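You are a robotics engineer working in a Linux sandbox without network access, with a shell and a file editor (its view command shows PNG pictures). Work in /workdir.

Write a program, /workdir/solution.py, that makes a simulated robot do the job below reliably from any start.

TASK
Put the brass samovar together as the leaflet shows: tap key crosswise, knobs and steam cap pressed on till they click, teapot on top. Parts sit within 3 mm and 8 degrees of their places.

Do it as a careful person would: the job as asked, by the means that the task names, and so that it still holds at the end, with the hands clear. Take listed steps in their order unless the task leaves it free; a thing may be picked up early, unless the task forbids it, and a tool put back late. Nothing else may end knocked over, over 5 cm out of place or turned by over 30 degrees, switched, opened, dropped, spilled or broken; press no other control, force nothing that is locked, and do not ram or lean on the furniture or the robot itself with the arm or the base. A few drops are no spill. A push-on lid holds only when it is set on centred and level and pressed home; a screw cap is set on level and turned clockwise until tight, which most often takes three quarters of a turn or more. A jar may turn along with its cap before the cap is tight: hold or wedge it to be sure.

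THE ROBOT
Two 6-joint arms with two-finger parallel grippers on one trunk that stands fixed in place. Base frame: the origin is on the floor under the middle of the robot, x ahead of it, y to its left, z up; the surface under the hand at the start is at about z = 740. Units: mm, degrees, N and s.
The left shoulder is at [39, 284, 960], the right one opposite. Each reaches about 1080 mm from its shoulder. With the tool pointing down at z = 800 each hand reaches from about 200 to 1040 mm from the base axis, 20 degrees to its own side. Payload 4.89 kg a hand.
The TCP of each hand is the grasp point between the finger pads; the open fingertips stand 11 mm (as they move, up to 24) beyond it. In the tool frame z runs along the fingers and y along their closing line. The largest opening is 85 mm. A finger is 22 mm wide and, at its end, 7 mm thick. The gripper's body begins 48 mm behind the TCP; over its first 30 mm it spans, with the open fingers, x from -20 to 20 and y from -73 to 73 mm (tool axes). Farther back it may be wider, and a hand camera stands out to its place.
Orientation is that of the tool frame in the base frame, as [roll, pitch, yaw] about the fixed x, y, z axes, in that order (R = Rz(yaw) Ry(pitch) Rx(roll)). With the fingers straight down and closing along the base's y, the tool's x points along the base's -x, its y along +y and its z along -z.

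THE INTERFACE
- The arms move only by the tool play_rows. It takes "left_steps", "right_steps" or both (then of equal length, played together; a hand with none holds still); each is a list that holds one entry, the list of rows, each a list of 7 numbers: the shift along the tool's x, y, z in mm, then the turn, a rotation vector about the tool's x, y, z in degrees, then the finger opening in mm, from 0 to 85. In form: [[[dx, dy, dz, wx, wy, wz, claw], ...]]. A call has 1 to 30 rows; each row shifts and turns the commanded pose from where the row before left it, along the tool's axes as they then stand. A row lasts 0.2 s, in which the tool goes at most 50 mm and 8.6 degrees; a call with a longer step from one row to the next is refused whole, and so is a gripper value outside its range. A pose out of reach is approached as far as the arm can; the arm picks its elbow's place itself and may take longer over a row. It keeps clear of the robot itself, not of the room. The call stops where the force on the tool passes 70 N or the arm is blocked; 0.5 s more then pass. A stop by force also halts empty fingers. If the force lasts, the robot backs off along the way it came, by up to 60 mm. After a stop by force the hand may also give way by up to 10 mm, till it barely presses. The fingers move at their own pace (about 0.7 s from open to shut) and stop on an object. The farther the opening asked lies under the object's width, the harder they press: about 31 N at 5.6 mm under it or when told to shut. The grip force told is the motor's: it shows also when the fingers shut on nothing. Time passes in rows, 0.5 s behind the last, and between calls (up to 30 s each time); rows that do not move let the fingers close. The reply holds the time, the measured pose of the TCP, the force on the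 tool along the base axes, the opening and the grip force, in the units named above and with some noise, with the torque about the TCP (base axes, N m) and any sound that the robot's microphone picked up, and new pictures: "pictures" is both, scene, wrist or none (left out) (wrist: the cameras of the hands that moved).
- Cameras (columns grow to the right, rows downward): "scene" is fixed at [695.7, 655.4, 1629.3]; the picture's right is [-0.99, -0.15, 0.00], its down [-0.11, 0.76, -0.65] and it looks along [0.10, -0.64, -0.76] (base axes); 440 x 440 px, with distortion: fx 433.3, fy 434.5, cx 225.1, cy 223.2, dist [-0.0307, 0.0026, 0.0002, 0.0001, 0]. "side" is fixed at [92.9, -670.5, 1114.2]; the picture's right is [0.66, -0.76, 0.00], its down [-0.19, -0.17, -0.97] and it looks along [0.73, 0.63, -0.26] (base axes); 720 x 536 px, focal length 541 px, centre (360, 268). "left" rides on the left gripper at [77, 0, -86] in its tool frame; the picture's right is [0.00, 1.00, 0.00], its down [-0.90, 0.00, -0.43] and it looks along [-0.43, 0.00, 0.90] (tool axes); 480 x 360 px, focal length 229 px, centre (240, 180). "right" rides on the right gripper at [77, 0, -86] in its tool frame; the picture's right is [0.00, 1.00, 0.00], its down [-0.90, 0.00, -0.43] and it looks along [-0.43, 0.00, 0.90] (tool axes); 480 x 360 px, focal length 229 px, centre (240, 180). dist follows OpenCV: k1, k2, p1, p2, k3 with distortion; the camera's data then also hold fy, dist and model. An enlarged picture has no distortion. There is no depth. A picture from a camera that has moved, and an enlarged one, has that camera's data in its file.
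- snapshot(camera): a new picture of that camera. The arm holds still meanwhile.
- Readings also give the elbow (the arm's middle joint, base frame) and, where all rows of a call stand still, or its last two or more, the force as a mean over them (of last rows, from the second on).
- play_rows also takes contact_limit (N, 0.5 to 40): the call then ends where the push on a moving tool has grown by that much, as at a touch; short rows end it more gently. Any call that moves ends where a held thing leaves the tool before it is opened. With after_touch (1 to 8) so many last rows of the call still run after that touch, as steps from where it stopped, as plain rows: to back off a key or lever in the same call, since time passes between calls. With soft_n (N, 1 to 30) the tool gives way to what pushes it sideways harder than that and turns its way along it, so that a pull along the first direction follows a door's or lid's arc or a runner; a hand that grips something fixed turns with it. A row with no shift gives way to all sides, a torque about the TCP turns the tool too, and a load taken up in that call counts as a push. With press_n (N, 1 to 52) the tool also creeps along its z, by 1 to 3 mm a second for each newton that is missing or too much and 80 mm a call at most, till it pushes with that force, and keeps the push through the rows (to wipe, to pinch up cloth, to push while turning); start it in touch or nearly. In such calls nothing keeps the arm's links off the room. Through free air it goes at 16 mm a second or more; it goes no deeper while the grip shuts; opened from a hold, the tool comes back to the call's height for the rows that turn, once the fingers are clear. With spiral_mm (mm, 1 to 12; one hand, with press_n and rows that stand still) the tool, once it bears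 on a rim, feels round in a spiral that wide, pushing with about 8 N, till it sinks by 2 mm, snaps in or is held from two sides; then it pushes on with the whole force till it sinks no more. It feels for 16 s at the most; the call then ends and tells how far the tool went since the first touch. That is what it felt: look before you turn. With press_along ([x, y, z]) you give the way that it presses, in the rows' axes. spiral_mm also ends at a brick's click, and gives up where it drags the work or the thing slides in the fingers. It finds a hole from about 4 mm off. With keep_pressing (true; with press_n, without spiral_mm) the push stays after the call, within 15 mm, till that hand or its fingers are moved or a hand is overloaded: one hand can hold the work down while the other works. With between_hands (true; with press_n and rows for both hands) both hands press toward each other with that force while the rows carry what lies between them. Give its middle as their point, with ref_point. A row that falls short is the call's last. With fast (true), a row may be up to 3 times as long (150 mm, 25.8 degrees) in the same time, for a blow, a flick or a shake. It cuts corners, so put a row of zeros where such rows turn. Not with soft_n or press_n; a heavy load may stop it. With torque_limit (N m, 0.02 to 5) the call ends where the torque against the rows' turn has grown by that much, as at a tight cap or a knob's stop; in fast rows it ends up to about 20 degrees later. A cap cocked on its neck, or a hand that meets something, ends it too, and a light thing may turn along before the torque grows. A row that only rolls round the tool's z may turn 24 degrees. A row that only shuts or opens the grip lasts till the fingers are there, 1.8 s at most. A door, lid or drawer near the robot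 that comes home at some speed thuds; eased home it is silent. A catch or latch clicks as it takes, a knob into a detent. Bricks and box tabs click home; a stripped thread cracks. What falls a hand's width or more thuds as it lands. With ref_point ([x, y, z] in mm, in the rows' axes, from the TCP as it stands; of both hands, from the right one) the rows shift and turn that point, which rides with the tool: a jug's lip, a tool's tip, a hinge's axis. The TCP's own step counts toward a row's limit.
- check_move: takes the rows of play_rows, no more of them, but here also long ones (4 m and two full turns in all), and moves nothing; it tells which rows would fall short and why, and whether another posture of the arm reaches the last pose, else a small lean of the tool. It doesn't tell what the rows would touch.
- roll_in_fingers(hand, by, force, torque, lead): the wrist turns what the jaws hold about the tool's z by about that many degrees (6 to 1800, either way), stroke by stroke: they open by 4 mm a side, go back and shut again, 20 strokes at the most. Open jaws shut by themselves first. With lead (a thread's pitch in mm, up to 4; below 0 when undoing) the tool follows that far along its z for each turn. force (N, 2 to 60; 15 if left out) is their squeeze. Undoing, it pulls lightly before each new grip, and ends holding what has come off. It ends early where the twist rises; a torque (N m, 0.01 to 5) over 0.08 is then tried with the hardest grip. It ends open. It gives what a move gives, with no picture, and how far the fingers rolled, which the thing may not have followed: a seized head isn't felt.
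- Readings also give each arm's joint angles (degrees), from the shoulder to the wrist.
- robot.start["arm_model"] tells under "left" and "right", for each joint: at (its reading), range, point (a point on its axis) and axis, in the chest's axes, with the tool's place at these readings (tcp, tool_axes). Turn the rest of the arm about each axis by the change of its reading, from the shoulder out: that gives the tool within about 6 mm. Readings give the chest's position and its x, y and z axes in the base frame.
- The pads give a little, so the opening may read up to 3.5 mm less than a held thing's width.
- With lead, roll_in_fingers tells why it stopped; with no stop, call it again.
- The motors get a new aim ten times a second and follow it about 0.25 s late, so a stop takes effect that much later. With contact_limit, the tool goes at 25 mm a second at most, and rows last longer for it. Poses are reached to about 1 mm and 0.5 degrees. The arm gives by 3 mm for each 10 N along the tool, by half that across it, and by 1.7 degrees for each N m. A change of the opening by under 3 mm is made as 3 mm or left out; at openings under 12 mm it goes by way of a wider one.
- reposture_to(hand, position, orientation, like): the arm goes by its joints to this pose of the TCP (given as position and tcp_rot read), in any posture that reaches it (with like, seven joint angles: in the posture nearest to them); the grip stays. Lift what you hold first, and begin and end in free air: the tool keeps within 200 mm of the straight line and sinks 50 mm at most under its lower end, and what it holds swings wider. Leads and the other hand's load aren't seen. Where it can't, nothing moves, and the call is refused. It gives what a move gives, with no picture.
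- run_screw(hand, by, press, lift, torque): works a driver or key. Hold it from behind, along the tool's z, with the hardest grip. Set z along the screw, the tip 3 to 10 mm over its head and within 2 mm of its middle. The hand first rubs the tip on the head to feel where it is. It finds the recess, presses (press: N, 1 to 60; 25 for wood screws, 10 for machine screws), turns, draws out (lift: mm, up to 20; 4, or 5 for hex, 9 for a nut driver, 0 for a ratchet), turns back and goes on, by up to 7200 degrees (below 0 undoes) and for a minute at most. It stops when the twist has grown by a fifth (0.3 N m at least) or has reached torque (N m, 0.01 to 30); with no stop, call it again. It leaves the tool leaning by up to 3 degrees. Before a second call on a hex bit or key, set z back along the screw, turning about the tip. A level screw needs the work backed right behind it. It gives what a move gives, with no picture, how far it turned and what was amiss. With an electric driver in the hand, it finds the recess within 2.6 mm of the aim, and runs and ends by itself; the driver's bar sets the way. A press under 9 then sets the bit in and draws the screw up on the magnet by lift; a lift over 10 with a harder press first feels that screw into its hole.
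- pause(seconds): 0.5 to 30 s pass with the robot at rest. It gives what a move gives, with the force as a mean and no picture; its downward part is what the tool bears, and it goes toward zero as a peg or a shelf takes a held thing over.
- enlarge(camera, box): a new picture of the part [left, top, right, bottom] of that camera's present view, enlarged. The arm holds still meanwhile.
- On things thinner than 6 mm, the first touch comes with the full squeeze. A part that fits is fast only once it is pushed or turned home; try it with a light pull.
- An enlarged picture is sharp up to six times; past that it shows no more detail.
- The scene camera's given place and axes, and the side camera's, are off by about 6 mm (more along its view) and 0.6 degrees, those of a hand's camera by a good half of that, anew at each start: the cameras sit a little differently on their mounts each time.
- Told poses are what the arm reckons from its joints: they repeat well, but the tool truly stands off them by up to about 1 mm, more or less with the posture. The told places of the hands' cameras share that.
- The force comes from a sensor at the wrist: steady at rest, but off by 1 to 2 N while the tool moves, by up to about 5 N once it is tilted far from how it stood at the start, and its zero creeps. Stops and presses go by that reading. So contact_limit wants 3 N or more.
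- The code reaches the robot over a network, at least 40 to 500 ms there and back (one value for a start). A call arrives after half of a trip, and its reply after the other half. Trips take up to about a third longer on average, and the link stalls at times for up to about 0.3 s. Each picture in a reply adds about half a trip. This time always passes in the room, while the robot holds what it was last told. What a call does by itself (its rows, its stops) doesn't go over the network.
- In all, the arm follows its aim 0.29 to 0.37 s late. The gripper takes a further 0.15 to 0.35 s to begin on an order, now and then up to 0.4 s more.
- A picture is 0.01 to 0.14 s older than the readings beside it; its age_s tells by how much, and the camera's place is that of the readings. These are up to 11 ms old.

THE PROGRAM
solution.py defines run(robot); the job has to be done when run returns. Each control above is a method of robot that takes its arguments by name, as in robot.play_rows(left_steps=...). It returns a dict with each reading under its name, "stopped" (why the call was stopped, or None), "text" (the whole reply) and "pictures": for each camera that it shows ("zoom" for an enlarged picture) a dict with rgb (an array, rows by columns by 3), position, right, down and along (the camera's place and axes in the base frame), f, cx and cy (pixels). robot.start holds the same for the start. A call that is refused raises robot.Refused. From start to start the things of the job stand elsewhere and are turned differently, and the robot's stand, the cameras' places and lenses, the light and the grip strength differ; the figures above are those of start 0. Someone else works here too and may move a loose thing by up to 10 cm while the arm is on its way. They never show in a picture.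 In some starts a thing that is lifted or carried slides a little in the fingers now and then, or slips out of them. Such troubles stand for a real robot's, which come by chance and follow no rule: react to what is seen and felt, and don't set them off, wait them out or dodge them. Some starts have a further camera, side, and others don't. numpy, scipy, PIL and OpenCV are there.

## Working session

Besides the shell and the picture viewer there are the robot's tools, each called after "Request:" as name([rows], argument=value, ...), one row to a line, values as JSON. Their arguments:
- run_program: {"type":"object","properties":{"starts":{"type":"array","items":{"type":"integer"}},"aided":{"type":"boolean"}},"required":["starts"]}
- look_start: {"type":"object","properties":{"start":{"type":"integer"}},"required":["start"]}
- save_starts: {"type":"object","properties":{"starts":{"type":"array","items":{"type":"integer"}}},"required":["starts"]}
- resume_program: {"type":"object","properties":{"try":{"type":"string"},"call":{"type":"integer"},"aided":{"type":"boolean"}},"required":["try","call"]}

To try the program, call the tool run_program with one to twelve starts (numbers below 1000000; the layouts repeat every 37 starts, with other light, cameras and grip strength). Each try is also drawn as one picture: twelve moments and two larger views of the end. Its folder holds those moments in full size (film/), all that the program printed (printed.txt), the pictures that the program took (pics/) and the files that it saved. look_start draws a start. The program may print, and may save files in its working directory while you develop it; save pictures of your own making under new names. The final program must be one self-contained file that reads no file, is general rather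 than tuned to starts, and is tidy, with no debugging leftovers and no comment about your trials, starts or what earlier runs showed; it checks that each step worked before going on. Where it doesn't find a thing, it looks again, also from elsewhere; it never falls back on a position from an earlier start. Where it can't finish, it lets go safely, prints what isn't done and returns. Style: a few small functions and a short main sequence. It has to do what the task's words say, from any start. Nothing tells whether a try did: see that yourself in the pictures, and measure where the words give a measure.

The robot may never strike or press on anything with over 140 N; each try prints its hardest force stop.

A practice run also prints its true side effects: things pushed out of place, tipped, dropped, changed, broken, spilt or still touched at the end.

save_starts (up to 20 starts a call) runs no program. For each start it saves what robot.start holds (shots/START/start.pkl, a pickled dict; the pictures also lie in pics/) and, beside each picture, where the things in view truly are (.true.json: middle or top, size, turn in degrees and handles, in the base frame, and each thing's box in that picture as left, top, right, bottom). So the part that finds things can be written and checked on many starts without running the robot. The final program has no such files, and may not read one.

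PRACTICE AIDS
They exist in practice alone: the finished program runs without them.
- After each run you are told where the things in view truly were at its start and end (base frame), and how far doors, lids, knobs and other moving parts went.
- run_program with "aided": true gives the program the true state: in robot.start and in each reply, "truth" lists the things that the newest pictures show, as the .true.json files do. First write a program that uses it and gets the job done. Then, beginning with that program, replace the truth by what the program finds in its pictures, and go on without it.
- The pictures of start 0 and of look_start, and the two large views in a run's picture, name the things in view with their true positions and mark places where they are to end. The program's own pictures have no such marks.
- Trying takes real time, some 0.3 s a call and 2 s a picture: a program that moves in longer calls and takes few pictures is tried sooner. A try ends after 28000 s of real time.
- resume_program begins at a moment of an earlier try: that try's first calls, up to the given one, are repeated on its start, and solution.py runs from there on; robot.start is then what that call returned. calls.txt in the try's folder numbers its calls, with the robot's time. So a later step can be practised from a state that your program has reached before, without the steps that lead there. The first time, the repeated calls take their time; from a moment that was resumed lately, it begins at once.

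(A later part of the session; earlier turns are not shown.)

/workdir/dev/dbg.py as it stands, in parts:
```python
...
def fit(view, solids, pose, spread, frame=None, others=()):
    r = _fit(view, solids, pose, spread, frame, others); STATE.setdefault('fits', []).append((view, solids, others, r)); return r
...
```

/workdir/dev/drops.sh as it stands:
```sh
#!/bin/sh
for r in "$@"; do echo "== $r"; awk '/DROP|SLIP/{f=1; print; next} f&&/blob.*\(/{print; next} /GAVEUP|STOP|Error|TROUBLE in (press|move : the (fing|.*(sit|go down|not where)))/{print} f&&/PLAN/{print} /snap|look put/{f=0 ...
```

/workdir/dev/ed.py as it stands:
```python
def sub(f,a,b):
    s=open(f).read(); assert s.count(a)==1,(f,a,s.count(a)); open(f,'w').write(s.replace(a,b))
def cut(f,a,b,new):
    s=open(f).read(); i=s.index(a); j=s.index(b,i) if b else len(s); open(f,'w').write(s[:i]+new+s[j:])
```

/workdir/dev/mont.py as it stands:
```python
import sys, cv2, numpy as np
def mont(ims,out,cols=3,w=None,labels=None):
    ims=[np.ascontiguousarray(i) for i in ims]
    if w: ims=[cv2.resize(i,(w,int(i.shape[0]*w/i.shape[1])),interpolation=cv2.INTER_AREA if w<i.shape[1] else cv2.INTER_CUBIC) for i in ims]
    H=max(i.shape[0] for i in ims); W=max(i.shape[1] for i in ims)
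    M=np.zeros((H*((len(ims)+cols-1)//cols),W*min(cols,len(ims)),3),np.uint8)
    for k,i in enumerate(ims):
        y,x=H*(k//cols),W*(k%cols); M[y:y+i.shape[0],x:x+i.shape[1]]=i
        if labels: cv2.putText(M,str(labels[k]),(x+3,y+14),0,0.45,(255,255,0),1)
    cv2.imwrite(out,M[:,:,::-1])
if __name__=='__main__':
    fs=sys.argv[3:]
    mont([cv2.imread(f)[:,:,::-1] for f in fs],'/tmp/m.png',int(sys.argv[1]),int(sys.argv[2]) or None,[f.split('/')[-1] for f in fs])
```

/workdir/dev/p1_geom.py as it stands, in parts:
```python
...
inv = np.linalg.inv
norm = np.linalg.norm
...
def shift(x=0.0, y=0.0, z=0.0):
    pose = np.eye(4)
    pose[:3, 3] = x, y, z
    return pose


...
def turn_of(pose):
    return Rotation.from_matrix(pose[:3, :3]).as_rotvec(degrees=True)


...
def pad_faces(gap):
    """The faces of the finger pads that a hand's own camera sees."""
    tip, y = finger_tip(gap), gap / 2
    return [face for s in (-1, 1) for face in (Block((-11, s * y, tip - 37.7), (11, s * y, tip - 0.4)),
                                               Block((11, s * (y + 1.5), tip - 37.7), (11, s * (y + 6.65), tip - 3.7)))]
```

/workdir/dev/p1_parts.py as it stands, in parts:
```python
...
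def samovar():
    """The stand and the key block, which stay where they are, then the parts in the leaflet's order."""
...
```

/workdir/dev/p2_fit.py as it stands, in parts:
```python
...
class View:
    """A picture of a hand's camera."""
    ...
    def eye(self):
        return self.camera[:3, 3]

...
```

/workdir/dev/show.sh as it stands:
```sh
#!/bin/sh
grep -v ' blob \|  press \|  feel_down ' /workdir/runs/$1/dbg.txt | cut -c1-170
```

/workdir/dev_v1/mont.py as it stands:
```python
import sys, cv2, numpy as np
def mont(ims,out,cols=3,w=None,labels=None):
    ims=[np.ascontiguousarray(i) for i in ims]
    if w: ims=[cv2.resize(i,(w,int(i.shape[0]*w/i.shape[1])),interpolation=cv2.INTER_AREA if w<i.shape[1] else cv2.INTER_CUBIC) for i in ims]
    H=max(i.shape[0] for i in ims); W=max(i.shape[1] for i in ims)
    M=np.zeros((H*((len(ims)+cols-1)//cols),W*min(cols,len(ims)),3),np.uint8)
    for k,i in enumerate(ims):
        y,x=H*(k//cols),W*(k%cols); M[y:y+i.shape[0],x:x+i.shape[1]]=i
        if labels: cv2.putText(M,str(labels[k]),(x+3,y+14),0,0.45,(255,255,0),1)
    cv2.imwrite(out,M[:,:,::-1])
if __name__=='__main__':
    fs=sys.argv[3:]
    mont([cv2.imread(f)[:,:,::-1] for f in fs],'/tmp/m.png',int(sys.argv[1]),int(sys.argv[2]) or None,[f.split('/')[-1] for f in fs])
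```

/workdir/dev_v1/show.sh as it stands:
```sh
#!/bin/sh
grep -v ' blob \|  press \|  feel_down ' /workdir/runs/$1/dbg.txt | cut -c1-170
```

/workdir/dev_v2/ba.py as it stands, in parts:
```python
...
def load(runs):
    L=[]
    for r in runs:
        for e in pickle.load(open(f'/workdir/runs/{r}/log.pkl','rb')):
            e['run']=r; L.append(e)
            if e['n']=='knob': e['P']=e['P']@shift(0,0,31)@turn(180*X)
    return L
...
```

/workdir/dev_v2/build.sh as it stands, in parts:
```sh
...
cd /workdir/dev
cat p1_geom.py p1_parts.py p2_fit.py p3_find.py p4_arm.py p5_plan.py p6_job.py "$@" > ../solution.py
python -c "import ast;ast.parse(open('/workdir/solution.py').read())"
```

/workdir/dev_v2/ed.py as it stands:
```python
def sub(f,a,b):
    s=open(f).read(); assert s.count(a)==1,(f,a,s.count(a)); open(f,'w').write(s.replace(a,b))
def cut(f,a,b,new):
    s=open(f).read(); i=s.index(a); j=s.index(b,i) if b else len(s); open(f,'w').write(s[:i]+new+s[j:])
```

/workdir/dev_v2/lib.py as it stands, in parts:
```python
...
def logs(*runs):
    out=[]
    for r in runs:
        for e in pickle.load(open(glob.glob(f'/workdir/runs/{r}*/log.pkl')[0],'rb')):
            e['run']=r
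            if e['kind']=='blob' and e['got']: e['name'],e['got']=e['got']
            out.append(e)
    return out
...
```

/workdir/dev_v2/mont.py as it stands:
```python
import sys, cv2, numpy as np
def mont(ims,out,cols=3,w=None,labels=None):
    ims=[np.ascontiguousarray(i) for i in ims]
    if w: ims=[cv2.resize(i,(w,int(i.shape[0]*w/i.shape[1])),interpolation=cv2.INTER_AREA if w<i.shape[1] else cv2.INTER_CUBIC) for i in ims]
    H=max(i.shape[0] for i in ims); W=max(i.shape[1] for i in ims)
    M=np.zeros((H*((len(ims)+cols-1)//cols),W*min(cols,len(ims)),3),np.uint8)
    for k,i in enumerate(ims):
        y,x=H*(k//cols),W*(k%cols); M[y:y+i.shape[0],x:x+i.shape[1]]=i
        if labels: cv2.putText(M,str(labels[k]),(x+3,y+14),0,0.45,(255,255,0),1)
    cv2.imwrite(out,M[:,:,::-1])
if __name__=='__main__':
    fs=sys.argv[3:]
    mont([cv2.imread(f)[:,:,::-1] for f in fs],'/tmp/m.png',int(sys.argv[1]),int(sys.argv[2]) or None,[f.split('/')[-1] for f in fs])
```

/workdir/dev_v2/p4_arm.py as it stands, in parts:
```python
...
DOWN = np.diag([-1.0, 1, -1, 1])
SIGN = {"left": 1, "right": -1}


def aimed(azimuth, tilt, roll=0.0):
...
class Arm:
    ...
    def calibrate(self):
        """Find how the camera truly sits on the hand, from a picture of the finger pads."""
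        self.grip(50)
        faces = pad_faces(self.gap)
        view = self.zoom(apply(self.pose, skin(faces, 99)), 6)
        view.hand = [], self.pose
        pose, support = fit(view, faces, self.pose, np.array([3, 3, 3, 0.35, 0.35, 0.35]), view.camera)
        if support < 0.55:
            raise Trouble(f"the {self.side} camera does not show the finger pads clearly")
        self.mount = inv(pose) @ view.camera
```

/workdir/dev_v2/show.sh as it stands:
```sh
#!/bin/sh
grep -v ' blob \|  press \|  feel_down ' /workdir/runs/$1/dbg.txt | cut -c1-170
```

```bash
cd /workdir/dev; ./drops.sh 028_start82 028_start83 028_start84 028_start87 | cut -c1-100
```

```text
== 028_start82
#41 DROP grate row 7 of 12 at [791 35 834. ] rel [-30 -12] []
#48 grate, [742 9 755. ], tilt 0 yaw -90 .74
#48 PLAN grate left w 12 SEAT az41 tilt0 -> az36 tilt0 0.2s
#69 DROP tap key row 17 of 22 at [822 235. 791] rel [-127 -165] []
#76 tap key, [832 178 747], tilt 101 yaw 30 .79
#76 PLAN urn left w 44 SEAT az-102 tilt10 -> az40 tilt10 0.2s
#153 DROP left knob row 16 of 26 at [687 121 865] rel [-133 22] []
#160 left knob, [709 60. 755], tilt 135 yaw -125 .50
#160 PLAN push left knob right [690 25 767. ] -> [690 127 767. ] az-0 tilt50
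#171 left knob, [725 94 755], tilt 135 yaw -93 .42
#171 PLAN push left knob left [686 81 767. ] -> [758 153 767. ] az-45 tilt50
#180 left knob, [752. 92 750], tilt 78 yaw -125 .70
#180 PLAN push left knob right [752 130 767. ] -> [701 42 767. ] az-30 tilt50
#191 left knob, [747 52 750], tilt 90 yaw -46 .72
#191 GAVEUP left knob no hand can get at the left knob
#191 PLAN right knob right w 21 SEAT az17 tilt50 -> az70 tilt40 0.3s
#198 DROP right knob row 20 of 30 at [ 815 -114 848] rel [ -5 -116] []
#210 right knob, [812 -23. 750], tilt 90 yaw -53 .65
#210 PLAN push right knob right [851 -45. 763] -> [749 -45. 763] az90 tilt65
#230 right knob, [794 -12 750], tilt 90 yaw -97 .45
#230 GAVEUP right knob no hand can get at the right knob
#230 PLAN steam cap right w 16 rest, [ 688, -113, 748], 0 az-133 tilt0 -> az-120 tilt0 18.7s
#243 PLAN steam cap right w 16 rest, [ 700. , -119, 740. ], 1 az150 tilt60 -> az-30 tilt30 32.2s
#250 SLIP at [ 693 -127 794] in row 18 right hand: the h []
#256 steam cap, [ 707 -163. 748], tilt 90 yaw -108 .78
#256 PLAN steam cap right w 16 rest, [ 753, -148, 748], 0 az-17 tilt0 -> az-150 tilt0 17.8s
#268 PLAN steam cap right w 16 rest, [ 760. , -159, 740. ], 1 az120 tilt60 -> az-20 tilt30 28.4s
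#281 PLAN steam cap left w 16 SEAT az-40 tilt10 -> az-20 tilt10 0.5s
#289 DROP steam cap row 9 of 19 at [808 -66 925] rel [ -60 -116] [heard: thud]
#296 steam cap, [775 -84 748], tilt 90 yaw -107 .83
#296 PLAN steam cap right w 16 rest, [ 800. , -179, 740. ], 1 az-17 tilt60 -> az-20 tilt30 26.4s
#311 PLAN steam cap left w 16 SEAT az-20 tilt20 -> az0 tilt20 0.5s
#354 DROP crown row 13 of 22 at [762. -62 945] rel [ -59 -112] [heard: thud]
#361 crown, [752. -83 756], tilt 0 yaw -90 .76
#361 PLAN crown left w 74 SEAT az-20 tilt10 -> az-30 tilt10 0.6s
#389 DROP teapot row 21 of 31 at [774 -78. 962] rel [ -47 -128] [heard: thud]
#459 GAVEUP teapot the teapot is nowhere to be seen
== 028_start83
#49 DROP grate row 19 of 26 at [821 -94 828. ] rel [ 0 -95] []
#56 grate, [ 805 -122 755], tilt 0 yaw -90 .68
#56 PLAN grate right w 12 SEAT az35 tilt0 -> az64 tilt0 0.3s
#105 DROP tap key row 9 of 20 at [683 99 816] rel [-44. 98] []
#112 tap key, [772 116 747], tilt 101 yaw 71 .76
#112 PLAN tap key left w 35 rest, [786, 236, 752], 0 az-18 tilt29 -> az60 tilt29 0.9s
#124 PLAN tap key left w 35 SEAT az-120 tilt51 -> az0 tilt50 0.1s
#162 DROP left knob row 5 of 29 at [ 802 -199 792] rel [ -16 -247] []
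#169 left knob, [ 772 -261 750], tilt 79 yaw -167 .61
#169 PLAN left knob right w 21 SEAT az-77 tilt39 -> az-40 tilt40 2.8s
#196 DROP right knob row 18 of 23 at [ 811 -100 947] rel [ -6. -53] [heard: thud]
#203 right knob, [ 731 -279 755], tilt 180 yaw -90 .75
#203 PLAN right knob right w 14 rest, [ 747, -253, 750], 0 az110 tilt30 -> az120 tilt60 6.9s
#216 PLAN right knob right w 21 SEAT az-60 tilt30 -> az49 tilt60 0.5s
#255 DROP steam cap row 6 of 22 at [ 791 -183 831] rel [ -75 -183] []
#262 steam cap, [ 751 -187 748], tilt 90 yaw -116 .72
#262 PLAN steam cap right w 16 rest, [ 800. , -239, 740. ], 1 az-26 tilt60 -> az-20 tilt30 30.2s
#276 PLAN steam cap right w 16 SEAT az40 tilt20 -> az19 tilt20 0.4s
#322 DROP crown row 8 of 30 at [ 764 -295 780] rel [ -53 -297] []
#329 crown, [ 747 -321 756], tilt 0 yaw -90 .81
#329 PLAN crown right w 74 SEAT az100 tilt10 -> az30 tilt10 0.9s
#350 DROP teapot row 20 of 30 at [ 803 -141 962] rel [ -15 -142] [heard: thud]
#357 teapot, [ 708. -135 776], tilt 57 yaw -25 .78
#358 PLAN push teapot right [649 -78 767] -> [ 721 -150 767] az0 tilt0
#366 teapot, [ 770 -176 776], tilt 60 yaw -146 .63
#367 PLAN teapot right w 47 rest, [ 799, -299, 740. ], 1 az100 tilt9 -> az30 tilt70 8.6s
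#373 SLIP at [ 763 -145. 829] in row 4 right hand: the he []
#379 teapot, [ 769 -176 776], tilt 60 yaw -146 .64
#380 PLAN teapot right w 47 rest, [ 799, -299, 740. ], 1 az102 tilt9 -> az30 tilt70 8.5s
#386 SLIP at [ 763 -145 831] in row 4 right hand: the he []
#392 teapot, [ 770 -176 776], tilt 60 yaw -146 .63
#393 PLAN teapot right w 47 rest, [ 799, -299, 740. ], 1 az102 tilt10 -> az30 tilt70 8.3s
#399 SLIP at [ 763 -145 831] in row 4 right hand: the he []
#405 teapot, [ 769 -175 776], tilt 60 yaw -144 .63
#406 PLAN teapot right w 47 rest, [ 799, -299, 740. ], 1 az103 tilt9 -> az30 tilt70 7.6s
#412 SLIP at [ 762 -144. 831] in row 3 right hand: the he []
#418 teapot, [ 769 -175 776], tilt 60 yaw -145 .63
#419 PLAN teapot right w 47 rest, [ 799, -299, 740. ], 1 az102 tilt10 -> az30 tilt70 7.8s
#425 SLIP at [ 762 -144 830] in row 4 right hand: the he []
#431 teapot, [ 769 -175 776], tilt 60 yaw -145 .63
#432 PLAN teapot right w 47 rest, [ 799, -299, 740. ], 1 az102 tilt10 -> az30 tilt70 7.8s
#438 SLIP at [ 762 -145 829] in row 4 right hand: the he []
#444 teapot, [ 769. -175 776], tilt 60 yaw -144 .50
#445 PLAN teapot right w 47 rest, [ 799, -299, 740. ], 1 az103 tilt9 -> az30 tilt70 7.5s
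#451 SLIP at [ 761 -145. 831] in row 4 right hand: the he []
#457 teapot, [ 767 -174 776], tilt 60 yaw -144 .63
#458 PLAN teapot right w 47 rest, [ 799, -299, 740. ], 1 az103 tilt9 -> az30 tilt70 7.4s
#464 SLIP at [ 760 -143 830] in row 4 right hand: the he []
#470 teapot, [ 768. -175 776], tilt 60 yaw -142 .63
#471 PLAN teapot right w 47 rest, [ 799, -299, 740. ], 1 az105 tilt9 -> az30 tilt70 7.4s
#477 SLIP at [ 760 -144 831] in row 4 right hand: the he []
#483 teapot, [ 768 -174 776], tilt 60 yaw -141 .55
#484 PLAN teapot right w 47 rest, [ 799, -299, 740. ], 1 az106 tilt9 -> az30 tilt70 7.4s
#490 SLIP at [ 758 -144 830] in row 4 right hand: the he []
#496 teapot, [ 768 -175. 776], tilt 60 yaw -139 .53
#497 PLAN teapot right w 47 rest, [ 799, -299, 740. ], 1 az108 tilt9 -> az30 tilt70 7.4s
#503 SLIP at [ 758 -144 831] in row 3 right hand: the he []
#509 teapot, [ 768 -174 776], tilt 59 yaw -141 .51
#510 PLAN teapot right w 47 rest, [ 799, -299, 740. ], 1 az106 tilt9 -> az30 tilt70 7.7s
#516 SLIP at [ 759 -143 831] in row 4 right hand: the he []
#519 GAVEUP teapot gave up on the teapot: the part slipped out of the right hand
== 028_start84
#46 DROP grate row 6 of 13 at [751 27 834. ] rel [-70 28] []
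#53 grate, [711 42 754], tilt 0 yaw -90 .67
#53 PLAN grate left w 12 SEAT az63 tilt0 -> az49 tilt0 0.2s
#117 DROP tap key row 7 of 16 at [708 -88 836] rel [-23 -88] []
#124 tap key, [ 744 -147 747], tilt 101 yaw 61 .80
#124 PLAN tap key right w 35 SEAT az151 tilt41 -> az-0 tilt60 0.2s
#156 TROUBLE in move : the left knob is not where it should be
#169 DROP left knob row 16 of 32 at [674 88 822] rel [-146 41] [heard: thud, thud]
#228 GAVEUP left knob the left knob is nowhere to be seen
#228 PLAN right knob right w 21 SEAT az105 tilt40 -> az50 tilt50 0.6s
#235 DROP right knob row 21 of 27 at [ 819 -115 938] rel [ -1 -66] [heard: thud]
#242 right knob, [ 796 -149 750], tilt 90 yaw -63 .73
#242 PLAN right knob right w 21 SEAT az27 tilt40 -> az60 tilt50 0.5s
#295 DROP steam cap row 6 of 23 at [ 765 -194. 826] rel [-103 -192] []
#302 steam cap, [ 755 -215 753. ], tilt 0 yaw -90 .92
#302 PLAN steam cap right w 16 SEAT az-40 tilt20 -> az20 tilt20 0.8s
#328 DROP crown row 21 of 29 at [780 -96 984] rel [-39 -96] [heard: thud]
#395 GAVEUP crown the crown is nowhere to be seen
== 028_start87
#45 DROP grate row 5 of 17 at [692 -36 780. ] rel [-128 -34] []
#52 grate, [654 -15 754], tilt 0 yaw -90 .71
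#52 PLAN grate right w 12 SEAT az-73 tilt0 -> az53 tilt0 0.2s
#113 DROP tap key row 7 of 16 at [685. 76 828] rel [-45 77] []
#120 tap key, [668 95 754. ], tilt 69 yaw 86 .70
#120 PLAN tap key right w 4 rest, [659, 119, 740. ], 1 az85 tilt19 -> az60 tilt50 1.6s
#134 PLAN tap key left w 35 SEAT az90 tilt0 -> az-23 tilt0 0.1s
#196 DROP left knob row 17 of 21 at [795 31 966] rel [-25 -17. ] [heard: thud]
#203 left knob, [639 -19 751. ], tilt 90 yaw 12 .75
#203 PLAN left knob left w 21 SEAT az102 tilt30 -> az-50 tilt60 0.9s
#237 DROP right knob row 23 of 28 at [822 -97. 933] rel [ 0 -48. ] [heard: thud]
#244 right knob, [ 691 -110 750], tilt 90 yaw 69 .48
#244 PLAN right knob right w 21 SEAT az159 tilt20 -> az40 tilt70 2.3s
#291 TROUBLE in move : the steam cap is not where it should be
#301 DROP steam cap row 17 of 25 at [857 -93 947] rel [-13 -92] [heard: thud]
#308 steam cap, [ 877 -269 748], tilt 90 yaw 179 .73
#308 PLAN steam cap right w 16 rest, [ 886, -248, 748], 0 az90 tilt0 -> az150 tilt0 26.7s
#320 PLAN steam cap right w 16 rest, [ 880. , -259, 740. ], 1 az60 tilt60 -> az20 tilt30 21.2s
#333 PLAN steam cap right w 16 SEAT az20 tilt20 -> az20 tilt20 0.4s
#362 DROP crown row 24 of 30 at [817. -78. 985] rel [ -4 -76] [heard: thud]
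#370 crown, [924 -57 771], tilt 74 yaw 138 .67
#370 PLAN push crown right [ 924 -129 767. ] -> [924 -27 767. ] az90 tilt50
#401 crown, [923. -9 771], tilt 74 yaw 180 .71
#401 GAVEUP crown no hand can get at the crown
```

```bash
cd /workdir/dev; ./show.sh 028_start88 | grep -v 'lower z' | sed -n 1,70p | cut -c1-150
```

```text
   16 #7 SCAN left [ 649.7  340.7 1110.3] missing 12
   16 #15   look table urn sup 0.62 0.62 0.62 d [ 1.1  0.2 -1.6] [-0.   0.  -0.4] at [849.8 379.8 736.7] 
   16 #15   TURN urn 80
   16 #15   look table urn sup 0.83 0.83 0.83 d [ 0.8  0.1 -1.1] [-0.   0.  -0.2] at [850.7 379.9 735.7] 
   16 #19   look table lid sup 0.45 0.48 0.44 d [ 2.5 -2.7 -2.6] [ 0.   0.  -6.8] at [ 849.9 -134.5  737. ] 
   16 #19   TURN lid 136
   16 #19   look table lid sup 0.60 0.61 0.61 d [ 2.  -2.9 -2.4] [0.  0.  0.8] at [ 851.9 -137.4  734.6] 
   30 #22 SCAN left [ 650.1   90.4 1110.3] missing 3
   30 #26   look table teapot sup 0.75 0.75 0.75 d [ 0.9 -1.6 -1.5] [0.  0.  0.6] at [ 797.8 -318.7  737.9] 
   30 #26   look table teapot sup 0.78 0.78 0.78 d [ 0.6 -1.  -1. ] [0.  0.  0.1] at [ 798.5 -319.7  737. ] 
   42 #32 SCAN right [ 649.8 -339.3 1110.6] missing 1
   46 #35 SCAN right [ 649.7  -89.1 1110.1] missing 0
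   46 #36 PLAN grate left w 12 SEAT az-20 tilt20 q6 -12 sp36 -> az-30 tilt20 q6 -14 sp54 0.2s
   58 #39   look table grate sup 0.03 0.03 0.03 d [-1.8 -7.   0.1] [0.  0.  0.1] at [973.1 139.6 739.6] FAILED
   58 #39 TROUBLE in move : the grate is not where it should be
   63 #40 SCAN left [ 649.6  340.5 1109.8] missing 1
   63 #42 PLAN grate left w 12 SEAT az-20 tilt30 q6 -9 sp31 -> az-40 tilt30 q6 -24 sp55 0.2s
   69 #44   look table grate sup 0.73 0.73 0.73 d [ 6.4 -4.7 -3. ] [ 0.  0. -0.] at [1009.1   90.1  736.5] 
   84 #49     DROP grate row 5 of 18 at [944.3 122.3 779. ] rel [126.2  69.5] []
   86 #50 DO put_back
   92 #53 TROUBLE in move : dropped
   96 #54 SCAN left [ 651.2  341.1 1109.5] missing 1
   96 #56 PLAN grate left w 12 SEAT az-20 tilt20 q6 -10 sp30 -> az-30 tilt20 q6 -14 sp54 0.2s
  102 #58   look table grate sup 0.70 0.70 0.70 d [ 5.4 -4.8 -2.9] [ 0.  0. -0.] at [982.6 105.3 736.5] 
  119 #64   look hand  grate sup 0.66 0.66 0.66 d [0.1 0.2 0.2] [-0.  -0.   0.2] at [818.1  53.3 811.3] 
  119 #65   look seat  stand sup 0.68 0.69 0.69 d [ 2.6 -3.4 -2. ] [ 0. -0.  0.] at [820.6  49.4 737.1] 
  131 #70   look put   grate sup 0.67 0.67 0.67 d [ 0.4  0.3 -0.7] [ 0.3  0.1 -0. ] at [821.   49.7 766.4] 
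  131 #70 PLAN tap key right w 35 ('rest', array([ 739.9, -120.1,  740. ]), 1) az-67 tilt0 q6 61 sp54 -> az0 tilt0 q6 -107 sp58 0.6s
  147 #73   look table tap key sup 0.73 0.72 0.38 d [ 1.5 -3.4  0.7] [ 0.  -0.  -0.2] at [694.8  35.2 740.2] 
  163 #78     DROP tap key row 13 of 27 at [788.6 -46.3 791.7] rel [-152.2 -419.4] []
  165 #79 DO put_back
  171 #82 TROUBLE in move : dropped
  176 #83 SCAN right [ 649.6 -340.8 1109.1] missing 1
  181 #88 SCAN right [ 649.4  -90.5 1109.9] missing 1
  181 #90 PLAN tap key right w 35 ('rest', array([ 739.9, -120.1,  740. ]), 1) az-47 tilt0 q6 -11 sp48 -> az0 tilt0 q6 -107 sp58 0.8s
  188 #92   look table tap key sup 0.75 0.75 0.75 d [-1.3  0.   1.1] [ 0.  -0.   0.3] at [781.7 -30.2 741. ] 
  205 #98   look hand  tap key sup 0.81 0.81 0.81 d [ 0.2  0.4 -0.5] [ 0.5 -0.2 -0. ] at [ 738.9 -119.9  758.7] 
  214 #102 PLAN left knob left w 21.8 ('rest', array([646.5, 127.6, 750.9]), 0) az15 tilt0 q6 32 sp59 -> az-120 tilt0 q6 -15 sp57 4.3s
  230 #105   look table left knob sup 0.69 0.69 0.77 0.11 0.13 0.08 0.10 0.15 0.14 0.33 0.62 0.10 0.12 0.12 0.10 0.16 0.11 0.09 0.13 0.17 0.16 0.35 0.
  246 #111   look hand  left knob sup 0.77 0.77 0.77 d [-0.1  0.  -0. ] [-0.1  1.1 -0.2] at [646.8 127.8 769.9] 
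  255 #115 PLAN urn left w 44.8 SEAT az106 tilt10 q6 -78 sp51 -> az-70 tilt10 q6 125 sp46 0.4s
  260 #117   look table urn sup 0.84 0.84 0.84 d [0.1 0.  0.5] [ 0. -0. -0.] at [850.8 379.9 736.2] 
  260 #117   look table urn sup 0.84 0.84 0.84 d [-0.   0.   0.1] [ 0. -0.  0.] at [850.8 379.9 736.2] 
  282 #124   look hand  urn sup 0.81 0.81 0.81 d [-0.2  0.1 -0.3] [-0.   0.3  0. ] at [820.3  48.7 818.6] 
  282 #125   look seat  stand out of sight
  294 #130   look put   urn sup 0.84 0.84 0.84 d [-0.2 -0.9 -2.7] [-0.3  0.1 -0.1] at [820.4  48.5 777.4] 
  294 #130   look put   urn sup 0.84 0.84 0.84 d [ 0.   0.  -0.1] [-0. -0.  0.] at [820.4  48.5 777.3] 
  294 #130 TROUBLE in move : the urn does not sit right
  294 #130 PLAN urn left w 44.8 SEAT az-32 tilt10 q6 -14 sp50 -> az-30 tilt10 q6 -14 sp50 0.2s
  302 #132   look put   urn sup 0.78 0.78 0.78 d [-0.   2.5 -0.1] [ 0.5  0.  -0.1] at [820.4  51.1 777.3] 
  302 #132   look put   urn sup 0.78 0.78 0.78 d [-0.  0.  0.] [0. 0. 0.] at [820.4  51.1 777.3] 
  318 #138   look hand  urn sup 0.78 0.78 0.78 d [-0.3  0.2 -0. ] [-0.1 -0.3 -0.1] at [822.2  49.4 817.8] 
  318 #139   look seat  stand sup 0.78 0.78 0.78 d [-0.5  0.5 -0. ] [-0. -0. -0.] at [820.1  49.9 739.1] 
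  330 #144   look put   urn sup 0.79 0.79 0.79 d [-0.2  0.7 -2.7] [0.3 0.1 0.2] at [819.8  50.6 777.4] 
  330 #144   look put   urn sup 0.79 0.79 0.79 d [ 0.  -0.  -0.1] [-0. -0.  0.] at [819.8  50.6 777.3] 
  330 #144 TROUBLE in move : the urn does not sit right
  330 #144 PLAN urn left w 44.8 SEAT az-39 tilt10 q6 -24 sp50 -> az-40 tilt10 q6 -24 sp50 0.2s
  335 #146   look put   urn sup 0.77 0.77 0.77 d [-0.4 -0.2 -0. ] [-0.1  0.1 -0.1] at [819.4  50.4 777.3] 
  335 #146   look put   urn sup 0.77 0.77 0.77 d [-0. -0.  0.] [-0.  0. -0.] at [819.4  50.4 777.3] 
  351 #152   look hand  urn sup 0.76 0.77 0.77 d [-0.2  0.1 -0.2] [-0.  -0.3  0.1] at [822.5  49.1 818.3] 
  351 #153   look seat  stand sup 0.79 0.79 0.79 d [0.2 0.1 0. ] [-0. -0. -0.] at [820.2  50.1 739.1] 
  364 #158   look put   urn sup 0.78 0.78 0.78 d [ 0.7  0.5 -2.7] [ 0.2  0.1 -0.1] at [820.9  50.6 777.4] 
  364 #158   look put   urn sup 0.78 0.78 0.78 d [ 0. -0. -0.] [-0. -0.  0.] at [820.9  50.6 777.4] 
  364 #158 TROUBLE in move : the urn does not sit right
  364 #158 PLAN urn left w 44.8 SEAT az-39 tilt10 q6 -24 sp49 -> az-40 tilt10 q6 -24 sp50 0.3s
  368 #160   look put   urn sup 0.77 0.77 0.77 d [-0.   0.1 -0.1] [ 0.   0.  -0.1] at [820.9  50.7 777.3] 
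  368 #160   look put   urn sup 0.77 0.77 0.77 d [-0. -0. -0.] [-0.  0. -0.] at [820.9  50.7 777.3] 
  384 #166   look hand  urn sup 0.76 0.76 0.76 d [-0.  -0.1 -0.1] [ 0.1 -0.4  0.1] at [819.9  48.5 817.8] 
  384 #167   look seat  stand sup 0.77 0.77 0.77 d [ 0.  -0.2  0. ] [-0. -0. -0.] at [820.2  49.9 739.1] 
  396 #172   look put   urn sup 0.78 0.78 0.78 d [-0.   0.5 -3. ] [0.2 0.1 0.1] at [820.2  50.4 777.1] 
```

```bash
cd /workdir/dev; export OMP_NUM_THREADS=1; cat > /tmp/t.py <<'EOF'
from lib import *
P={p.name:p for p in samovar()}
for d in sorted(glob.glob('/workdir/runs/02[2678]_start*')):
    r=d.split('/')[-1]
    try: L=logs(r)
    except Exception: continue
    B={}
    for e in L:
        if e['kind']=='table' and e['got'][2,2]>.99 and norm(e['view']['camera'][:3,3]-e['got'][:3,3])<260:
            m=inv(e['view']['tool'])@e['view']['camera']
            B.setdefault(tuple(m[:3,3].round(1)),[]).append(e['got'][2,3]-740)
    print(r,'  '.join('%s %.1f±%.1f(%d)'%(np.array(k),np.median(v),np.std(v),len(v)) for k,v in B.items()))
EOF
PYTHONPATH=.:$PYTHONPATH python /tmp/t.py; ls /workdir/runs/028_start88/pics | head -5; head -c 1500 /workdir/runs/028_start88/calls.txt
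```

```text
022_start15 [ 77.1   1.5 -83.6] 0.5±0.2(8)  [ 79.    0.4 -93. ] -0.1±0.1(2)
022_start5 [ 76.3   0.3 -85.3] -0.1±0.0(1)  [ 79.4   2.1 -90.5] 0.6±0.2(8)
022_start6 [ 74.7  -1.3 -86.4] 0.0±0.2(5)  [ 79.7  -0.3 -90.8] 0.6±0.5(6)
022_start7 [ 79.8  -1.3 -91. ] 0.8±0.3(6)  [ 76.1   1.1 -77.3] 0.2±0.2(4)
026_start37 [ 73.6  -0.9 -86.3] 0.6±0.5(7)  [ 83.3   1.3 -92.8] 0.5±0.1(2)
026_start38 [ 74.7   3.4 -83.4] -0.0±0.0(1)
026_start39 [ 77.    1.2 -81.3] -0.3±0.3(8)  [ 76.1   2.2 -85.8] 0.4±0.0(1)
026_start4 [ 74.2  -1.8 -79.8] 0.6±0.2(6)  [ 78.7   2.9 -93. ] 0.2±0.7(4)
026_start40 [ 79.1   1.  -82.1] 0.0±0.4(8)  [ 77.8  -0.3 -91.3] -0.3±0.1(2)
026_start45 [ 74.2  -1.8 -79.8] 0.6±0.2(6)  [ 78.7   2.9 -93. ] 0.2±0.7(4)
026_start46 [ 77.9   3.  -86. ] -0.6±0.4(2)
026_start47 [ 75.2   4.4 -84.9] -0.1±0.2(3)  [ 78.   -1.6 -83.8] 0.6±0.4(7)
026_start48 [ 78.4  -0.1 -85.8] 0.6±0.1(7)  [ 79.1   0.9 -92.1] 0.9±0.5(4)
026_start49 [ 78.2  -0.2 -86. ] 0.3±0.2(4)  [ 74.   -0.5 -78.6] -0.6±0.2(6)
026_start50 [ 82.1  -3.9 -89.5] 0.2±0.2(4)  [ 81.5  -1.  -89.3] -0.1±0.4(6)
026_start51 [ 73.2   0.4 -86.5] 0.3±0.1(6)  [ 75.4   1.2 -88.2] 0.2±0.4(4)
027_start74 [ 79.5   1.  -84.9] 0.3±0.3(12)  [ 78.1   0.7 -85.5] 0.0±0.1(3)
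027_start75 [ 79.    0.8 -90.1] 0.6±0.3(11)
027_start76 [ 72.2   0.  -84.8] 0.4±0.4(13)  [ 76.9   0.7 -88.8] -0.5±0.0(1)
027_start77 [ 73.9  -2.8 -84.3] 0.5±0.3(9)  [ 77.2   0.7 -81.2] 0.7±0.0(2)
027_start78 [ 72.2   2.6 -82.3] 0.4±0.3(15)  [ 73.8   3.3 -85.1] 0.6±0.1(2)
027_start79 [ 77.1  -3.  -91.8] -0.4±0.0(2)  [ 79.7  -0.4 -91.3] 0.4±0.3(13)
027_start80 [ 82.7  -0.6 -87.6] 0.7±0.2(6)  [ 74.4   0.6 -83.1] 0.2±0.5(10)
027_start81 [ 78.3  -0.5 -85. ] 0.6±0.5(9)  [ 75.8  -3.4 -83.9] -0.4±0.2(3)
028_start82 [ 72.7  -0.4 -87.4] 1.2±0.2(7)  [ 76.9   3.5 -83. ] -0.3±0.5(4)
028_start83 [ 71.9   0.1 -83.3] 0.7±0.4(11)  [ 77.3   2.  -82.2] -0.5±0.0(1)
028_start84 [ 78.4  -0.4 -85.3] 0.3±0.0(2)  [ 80.9  -1.1 -92.9] 0.2±0.4(7)
028_start85 [ 77.2   2.4 -81.4] 0.8±0.3(9)  [ 73.9  -0.4 -85.5] 0.4±0.5(6)
028_start86 [ 76.3   1.2 -87.4] 0.0±0.3(7)  [ 77.1  -1.9 -93.5] 0.1±0.4(9)
028_start87 [ 77.8  -4.3 -85.2] 0.1±0.2(10)  [ 73.4   0.1 -86.2] -0.3±0.1(3)
028_start88 [ 78.6   3.4 -86.5] -3.5±1.4(3)  [ 75.7  -2.9 -82.1] 0.6±0.4(2)
028_start92 [ 73.2   3.2 -84.8] 0.9±0.1(5)  [ 78.4  -1.5 -90.3] -0.4±0.5(10)
000_left.json
000_left.png
000_right.json
000_right.png
000_scene.json
1 3.8 s play_rows
2 5.8 s play_rows
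3 5.9 s enlarge
4 10.3 s play_rows
5 12.1 s play_rows
6 12.2 s enlarge
7 16.1 s play_rows
8 16.2 s snapshot
9 16.4 s enlarge
10 17.3 s enlarge
11 18.0 s enlarge
12 18.7 s enlarge
13 19.6 s enlarge
14 20.4 s enlarge
15 21.1 s enlarge
16 22.4 s enlarge
17 22.9 s enlarge
18 23.6 s enlarge
19 24.2 s enlarge
20 25.2 s enlarge
21 25.6 s enlarge
22 29.8 s play_rows
23 29.9 s snapshot
24 30.1 s enlarge
25 30.5 s enlarge
26 30.9 s enlarge
27 31.9 s enlarge
28 32.3 s enlarge
29 32.5 s enlarge
30 32.8 s enlarge
31 37.7 s play_rows
32 41.5 s play_rows
33 41.7 s snapshot
34 42.0 s enlarge
35 46.1 s play_rows
36 46.2 s snapshot
37 51.4 s play_rows
38 58.0 s play_rows
39 58.1 s enlarge
40 63.3 s play_rows
41 63.4 s snapshot
42 63.7 s enlarge
43 69.1 s play_rows
44 69.3 s enlarge
45 71.0 s play_rows
46 77.2 s play_rows
47 79.2 s play_rows
48 80.8 s play_rows
49 84.0 s play_rows
50 85.6 s pause
51 87.6 s play_rows
52 89.6 s play_rows
53 91.6 s play_rows
54 96.2 s play_rows
55 96.3 s snapshot
56 96.5 s enlarge
57 102.1 s play_rows
58 102.2 s enlarge
59 104.0 s play_rows
60 110.2 s play_rows
61 111.9 s play_rows
62 113.5 s play_rows
63 118.7 s play_rows
64 118.8 s enlarge
65 119.0 s enlarge
66 120.8 s play_rows
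67 127.2 s play_rows
68 129.0 s play_rows
69 130.9 s play_rows
70 131.1 s enlarge
71 141.7 s play_rows
72 147.3 s play_rows
73 147.4 s enlarge
74 149.2 s play_rows
75 155.5 s play_rows
76 157.3 s play_rows
77 158.9 s play_rows
78 163.4 s play_rows
79 1
```

```bash
cd /workdir/dev; export OMP_NUM_THREADS=1; ls /workdir/runs/028_start88/pics | sed -n 5,14p; cat /workdir/runs/028_start88/pics/001_zoom.json 2>/dev/null | head -c 700; cat c2.py | head -40
```

```text
000_scene.json
000_scene.png
000_side.json
000_side.png
004_zoom.json
004_zoom.png
008_zoom.json
008_zoom.png
010_left.json
010_left.png
from lib import *
L=pickle.load(open('/workdir/runs/013_start1/log.pkl','rb'))
P={p.name:p for p in samovar()}
e=[e for e in L if e['n']==198][0]
T=shift(z=770-e['view']['tool'][2,3])@e['view']['tool']; print(T)
G=gripper(30.8)
for n,pose in e['others']:
    c=apply(inv(T),apply(pose,P[n].skin))
    d=[b.distance(apply(inv(b.frame),c)) for b in G]; k=np.argmin([x.min() for x in d]); print(n,pose[:3,3],k,d[k].min().round(1),c[d[k].argmin()])
print([ (apply(T@b.frame,b.skin(999))[:,2].min()-740).round(1) for b in G]); print(posture('left',T))
```

```bash
cd /workdir/dev; export OMP_NUM_THREADS=1; cat /workdir/runs/028_start88/pics/004_zoom.json | tr -d ' \n' | head -c 900; echo; cat /workdir/runs/028_start88/pics/000_left.json | tr -d ' \n' | head -c 900; echo; python mont.py 2 720 /workdir/runs/028_start88/pics/004_zoom.png /workdir/runs/028_start88/pics/008_zoom.png; ls /workdir/runs/028_start88 | grep -v '^f[0-9]'
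```

```text
{"position":[404.9,450.2,1205.5],"right":[0.0025,1.0,-0.001],"down":[0.9029,-0.0019,0.4299],"along":[0.4299,-0.002,-0.9029],"f":578.8,"cx":237.5,"cy":10.7,"age_s":0.078}
{"position":[500.9,311.4,1116.1],"right":[0.0024,1.0,-0.0009],"down":[0.9029,-0.0019,0.43],"along":[0.43,-0.0019,-0.9029],"f":229.1,"cx":240.0,"cy":180.0,"age_s":0.091}
calls.txt
dbg.txt
film
film.png
log.pkl
pics
printed.txt
solution.py
```

View /tmp/m.png

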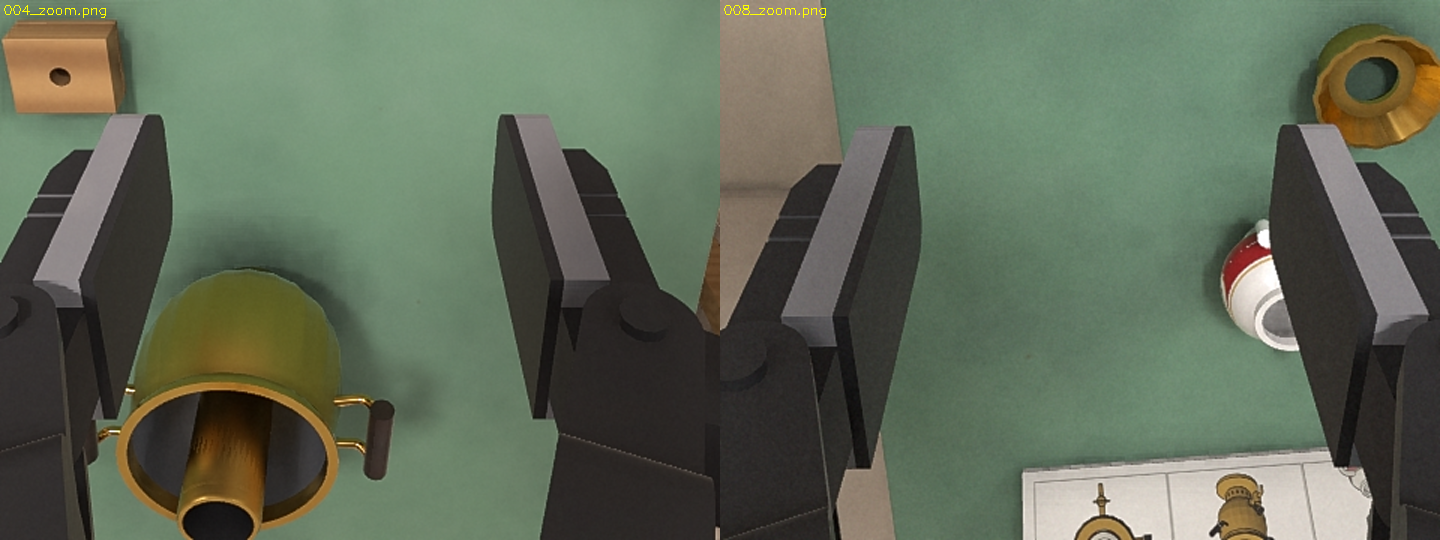

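```bash
cd /workdir/dev; export OMP_NUM_THREADS=1; cat > cal.py <<'EOF'
from lib import *
MOUNT=np.eye(4); MOUNT[:3]=np.transpose([[0,1,0],[-.9029,0,-.4299],[-.4299,0,.9029],[77,0,-86]])
def views():
    for d in sorted(glob.glob('/workdir/runs/02[2678]_start*')):
        for k in sorted(glob.glob(d+'/pics/*_zoom.json'))[:2]:
            j=json.load(open(k)); j['rgb']=cv2.imread(k[:-4]+'png')[...,::-1].copy()
            v=View(j,np.eye(4),MOUNT,50); v.hand=[],np.eye(4); yield d.split('/')[-1]+k[-14:-10],v
if __name__=='__main__':
    faces=pad_faces(50.2); S=np.array([3,3,3,.35,.35,.35])
    for name,v in views():
        out=[]; pose=np.eye(4)
        for it in range(3):
            pose,s=fit(v,faces,pose,S,v.camera); m=inv(pose)@v.camera; out.append('%s %s %.2f'%(m[:3,3].round(1),turn_of(inv(MOUNT)@m).round(1),s))
        print(name,out[0],'|',out[2],'<<<' if out[0][-4:]<'0.7' else '')
EOF
python cal.py | awk '{print}' | cut -c1-140 | tail -24
```

```text
027_start78/004 [ 71.9   2.6 -82. ] [ 0.1 -0.1 -0.1] 0.77 | [ 71.8   2.6 -82.1] [ 0.1 -0.1 -0.1] 0.77 
027_start78/008 [ 73.6   3.3 -84.7] [ 0.1  0.  -0.1] 0.81 | [ 73.5   3.3 -84.8] [ 0.2  0.  -0.1] 0.81 
027_start79/004 [ 76.8  -3.  -91.5] [0.  0.1 0.4] 0.78 | [ 76.7  -3.1 -91.5] [0.1 0.1 0.3] 0.78 
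027_start79/008 [ 79.4  -0.4 -91. ] [-0.1 -0.1 -0.1] 0.81 | [ 79.4  -0.4 -91. ] [-0.1 -0.1 -0.1] 0.81 
027_start80/004 [ 82.2  -0.5 -87.1] [ 0.  -0.1  0.1] 0.80 | [ 82.2  -0.5 -87.2] [ 0.1 -0.1  0.1] 0.81 
027_start80/008 [ 74.9   0.6 -83.5] [-0.  -0.2  0.1] 0.76 | [ 74.9   0.7 -83.5] [-0.  -0.3  0.1] 0.76 
027_start81/004 [ 75.6  -3.4 -83.6] [ 0.1 -0.1  0.2] 0.85 | [ 75.5  -3.3 -83.7] [ 0.1 -0.1  0.2] 0.85 
027_start81/008 [ 78.   -0.5 -84.7] [-0.1 -0.1 -0.3] 0.84 | [ 78.1  -0.5 -84.6] [-0.2 -0.1 -0.3] 0.84 
028_start82/004 [ 72.4  -0.4 -87.1] [-0.1 -0.2 -0.3] 0.81 | [ 72.4  -0.4 -87.1] [-0.1 -0.2 -0.4] 0.82 
028_start82/008 [ 77.2   3.5 -83.3] [-0.2  0.2  0.1] 0.80 | [ 77.3   3.5 -83.2] [-0.3  0.2  0. ] 0.81 
028_start83/004 [ 76.9   2.  -81.8] [ 0.2 -0.2  0.1] 0.77 | [ 76.7   2.1 -82. ] [ 0.4 -0.2  0.1] 0.77 
028_start83/008 [ 71.5   0.1 -82.8] [ 0.2 -0.1 -0. ] 0.80 | [ 71.4   0.1 -82.9] [ 0.2 -0.1 -0. ] 0.81 
028_start84/004 [ 78.2  -0.3 -85.2] [0.  0.2 0. ] 0.76 | [ 78.2  -0.4 -85.2] [0.  0.2 0. ] 0.76 
028_start84/008 [ 80.7  -1.1 -92.7] [-0.1 -0.1  0.2] 0.82 | [ 80.8  -1.1 -92.7] [-0.1 -0.1  0.1] 0.82 
028_start85/004 [ 76.9   2.4 -81.2] [ 0.2 -0.2  0. ] 0.83 | [ 76.7   2.4 -81.3] [ 0.3 -0.3  0. ] 0.83 
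028_start85/008 [ 74.3  -0.3 -86. ] [-0.2 -0.1  0.4] 0.82 | [ 74.4  -0.3 -86. ] [-0.3 -0.1  0.5] 0.82 
028_start86/004 [ 76.2   1.2 -87.3] [-0.1  0.1  0. ] 0.77 | [ 76.2   1.2 -87.3] [-0.1  0.1  0.1] 0.77 
028_start86/008 [ 77.   -1.9 -93.3] [-0.1 -0.1  0.2] 0.78 | [ 77.   -2.  -93.3] [-0.1 -0.   0.1] 0.78 
028_start87/004 [ 73.2   0.1 -85.9] [ 0.1 -0.   0.1] 0.82 | [ 73.    0.1 -86. ] [ 0.2 -0.   0.1] 0.83 
028_start87/008 [ 77.4  -4.2 -85. ] [-0.   0.3 -0.1] 0.80 | [ 77.3  -4.3 -85.1] [ 0.   0.3 -0.1] 0.80 
028_start88/004 [ 78.3   3.6 -90. ] [-0.2  0.1 -0. ] 0.84 | [ 78.5   3.8 -89.8] [-0.3  0.   0. ] 0.84 
028_start88/008 [ 75.2  -2.9 -81.7] [0.  0.1 0.2] 0.82 | [ 75.2  -2.8 -81.7] [0.1 0.1 0.2] 0.82 
028_start92/004 [ 73.    3.2 -84.5] [ 0.3 -0.2 -0. ] 0.81 | [ 72.7   3.2 -84.7] [ 0.5 -0.2 -0.1] 0.82 
028_start92/008 [ 78.7  -1.5 -90.7] [ 0.  -0.1 -0. ] 0.82 | [ 78.6  -1.5 -90.7] [ 0.1 -0.1 -0. ] 0.82 
```

```bash
cd /workdir/dev; export OMP_NUM_THREADS=1; cat > /tmp/t.py <<'EOF'
from cal import *
S=np.array([3,3,3,.35,.35,.35]); rng=np.random.default_rng(1); bad=n=0; t0=time.time()
for name,v in views():
    R=[]
    for it in range(12):
        faces=pad_faces(50.3+rng.normal()*.15)
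        pose,s=fit(v,faces,shift(*rng.normal(size=3)*1.5),S,v.camera); m=inv(pose)@v.camera; R.append([*m[:3,3],s])
    R=np.array(R); best=R[R[:,3].argmax()]; d=R-best; w=np.abs(d[:,2])>1; bad+=w.sum(); n+=len(w)
    if w.any(): print(name,best,d[w].round(2).tolist())
print(bad,n,(time.time()-t0)/n)
EOF
PYTHONPATH=.:$PYTHONPATH python /tmp/t.py | cut -c1-200
```

```text
022_start7/004 [ 76.04   1.14 -77.04   0.81] [[0.13, 0.07, -12.48, -0.4], [0.2, 0.03, -15.63, -0.45], [0.08, 0.08, -15.11, -0.45], [-0.03, 0.14, -16.27, -0.47], [0.24, 0.05, -12.06, -0.39]]
026_start37/004 [ 83.4    1.48 -92.9    0.81] [[-0.58, -0.11, 11.33, -0.29], [-0.45, -0.26, 4.31, -0.19]]
026_start45/004 [ 73.83  -1.81 -79.59   0.81] [[0.26, 0.02, -15.59, -0.44]]
026_start45/008 [ 79.09   3.11 -93.28   0.84] [[-0.45, -0.71, 4.43, -0.21], [-0.33, -0.59, 4.32, -0.2]]
026_start48/008 [ 79.66   1.01 -92.67   0.84] [[-0.02, 0.01, 4.26, -0.2]]
026_start49/008 [ 74.85  -0.5  -79.27   0.79] [[-0.09, 0.1, -15.9, -0.44], [-0.3, 0.05, -12.44, -0.39]]
026_start50/004 [ 82.22  -3.88 -89.66   0.84] [[-0.79, 0.26, 4.45, -0.2]]
026_start50/008 [ 82.16  -0.94 -89.67   0.85] [[-0.05, 0.08, 3.91, -0.19]]
027_start78/004 [ 72.43   2.57 -82.62   0.78] [[-0.14, -0.0, -9.99, -0.35]]
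027_start79/008 [ 79.56  -0.31 -91.16   0.81] [[0.29, -0.07, 3.47, -0.19]]
028_start84/008 [ 81.29  -1.11 -93.34   0.82] [[-0.5, 0.05, 4.65, -0.19], [-0.87, 0.04, 4.82, -0.19]]
028_start88/004 [ 78.99   3.72 -90.65   0.85] [[-0.39, -0.05, 3.66, -0.19]]
028_start88/008 [ 75.45  -2.91 -81.85   0.83] [[0.08, 0.05, -15.23, -0.43]]
028_start92/008 [ 79.11  -1.5  -91.12   0.82] [[-0.14, 0.27, 4.18, -0.18]]
22 768 0.07027743974079688
```

```bash
cd /workdir/dev; python - <<'EOF'
from ed import *
sub('p4_arm.py','''        pose, support = fit(view, faces, self.pose, np.array([3, 3, 3, 0.35, 0.35, 0.35]), view.camera)
        if support < 0.55:''','''        starts = [self.pose @ shift(x, 0, z) for x in (-3, 3) for z in range(-8, 9, 4)]
        pose, support = max((fit(view, faces, start, MOUNTING, view.camera) for start in starts), key=lambda found: found[1])
        if support < 0.55:''')
sub('p4_arm.py','''SIGN = {"left": 1, "right": -1}
''','''SIGN = {"left": 1, "right": -1}
MOUNTING = np.array([3, 3, 3, 0.35, 0.35, 0.35])
''')
EOF
grep -A14 'DROP teapot' /workdir/runs/028_start82/dbg.txt | cut -c1-140; grep -A22 'DROP crown' /workdir/runs/028_start84/dbg.txt | cut -c1-140
```

```text
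 1210 #389     DROP teapot row 21 of 31 at [774.2 -78.  962.8] rel [ -47.5 -128.2] ['heard: thud']
 1212 #390 DO put_back
 1220 #393 TROUBLE in move : dropped
 1225 #394 SCAN right [ 648.3 -339.5 1109.3] missing 1
 1225 #396   blob [ 696.6 -180.7] None 0.42 0.41 0.42 0.37 0.27 0.42 0.46 0.36 0.41
 1225 #397   blob [ 730.  -229.6] None 
 1225 #398   blob [1174.4 -242.5] None 
 1225 #399   blob [ 656.8 -139.5] None 
 1225 #400   blob [1059.7   49.6] None 
 1241 #401 SCAN right [ 648.9  -89.9 1110.1] missing 1
 1241 #403   blob [ 697.  -190.3] None 0.34 0.32 0.34 0.37 0.37 0.28 0.31 0.38 0.32
 1241 #404   blob [ 657.4 -143.3] None 
 1241 #405   blob [ 730.4 -237.5] None 
 1241 #406   blob [1121.5 -285.7] None 
 1259 #408 SCAN left [ 650.2  340.7 1109.8] missing 1
  727 #328     DROP crown row 21 of 29 at [780.7 -96.7 984.5] rel [-39.9 -96.9] ['heard: thud']
  728 #329 DO put_back
  735 #332 TROUBLE in move : dropped
  739 #333 SCAN right [ 650.1 -341.2 1109.3] missing 1
  739 #335   blob [827.1 -83.2] None 
  739 #336   blob [1065.6 -201.8] None 
  739 #337   blob [1037.6 -514.4] None 
  744 #338 SCAN right [ 650.1  -90.7 1109.6] missing 1
  744 #340   blob [826.3 -85.4] None 0.44 0.37 0.37
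  744 #341   blob [1073.2 -223.7] None 
  744 #342   blob [1044.6 -553.2] None 0.41
  744 #343   blob [ 988.6 -458. ] None 
  754 #345 SCAN left [ 649.7  339.8 1109.9] missing 1
  754 #347   blob [1125.8 -142.1] None 
  758 #348 SCAN left [ 648.5   89.3 1110.4] missing 1
  758 #350   blob [820.2 -95.1] None 0.20 0.45 0.17
  758 #351   blob [1136.7 -141.4] None 
  758 #352   blob [1126.8 -121.1] None 
  758 #353   blob [1078.1 -302.4] None 
  758 #354   blob [1017.1 -523.6] None 
  769 #356 SCAN right [ 859.2 -241.2 1059.1] missing 1
  769 #358   blob [822.5 -83.6] None 
  769 #359   blob [1066.3 -212.7] None 
```

```bash
cd /workdir/dev; R=/workdir/runs; python mont.py 2 640 $R/028_start82/f396.jpg $R/028_start82/f403.jpg $R/028_start84/f335.jpg $R/028_start84/f340.jpg
```

```text
(no output)
```

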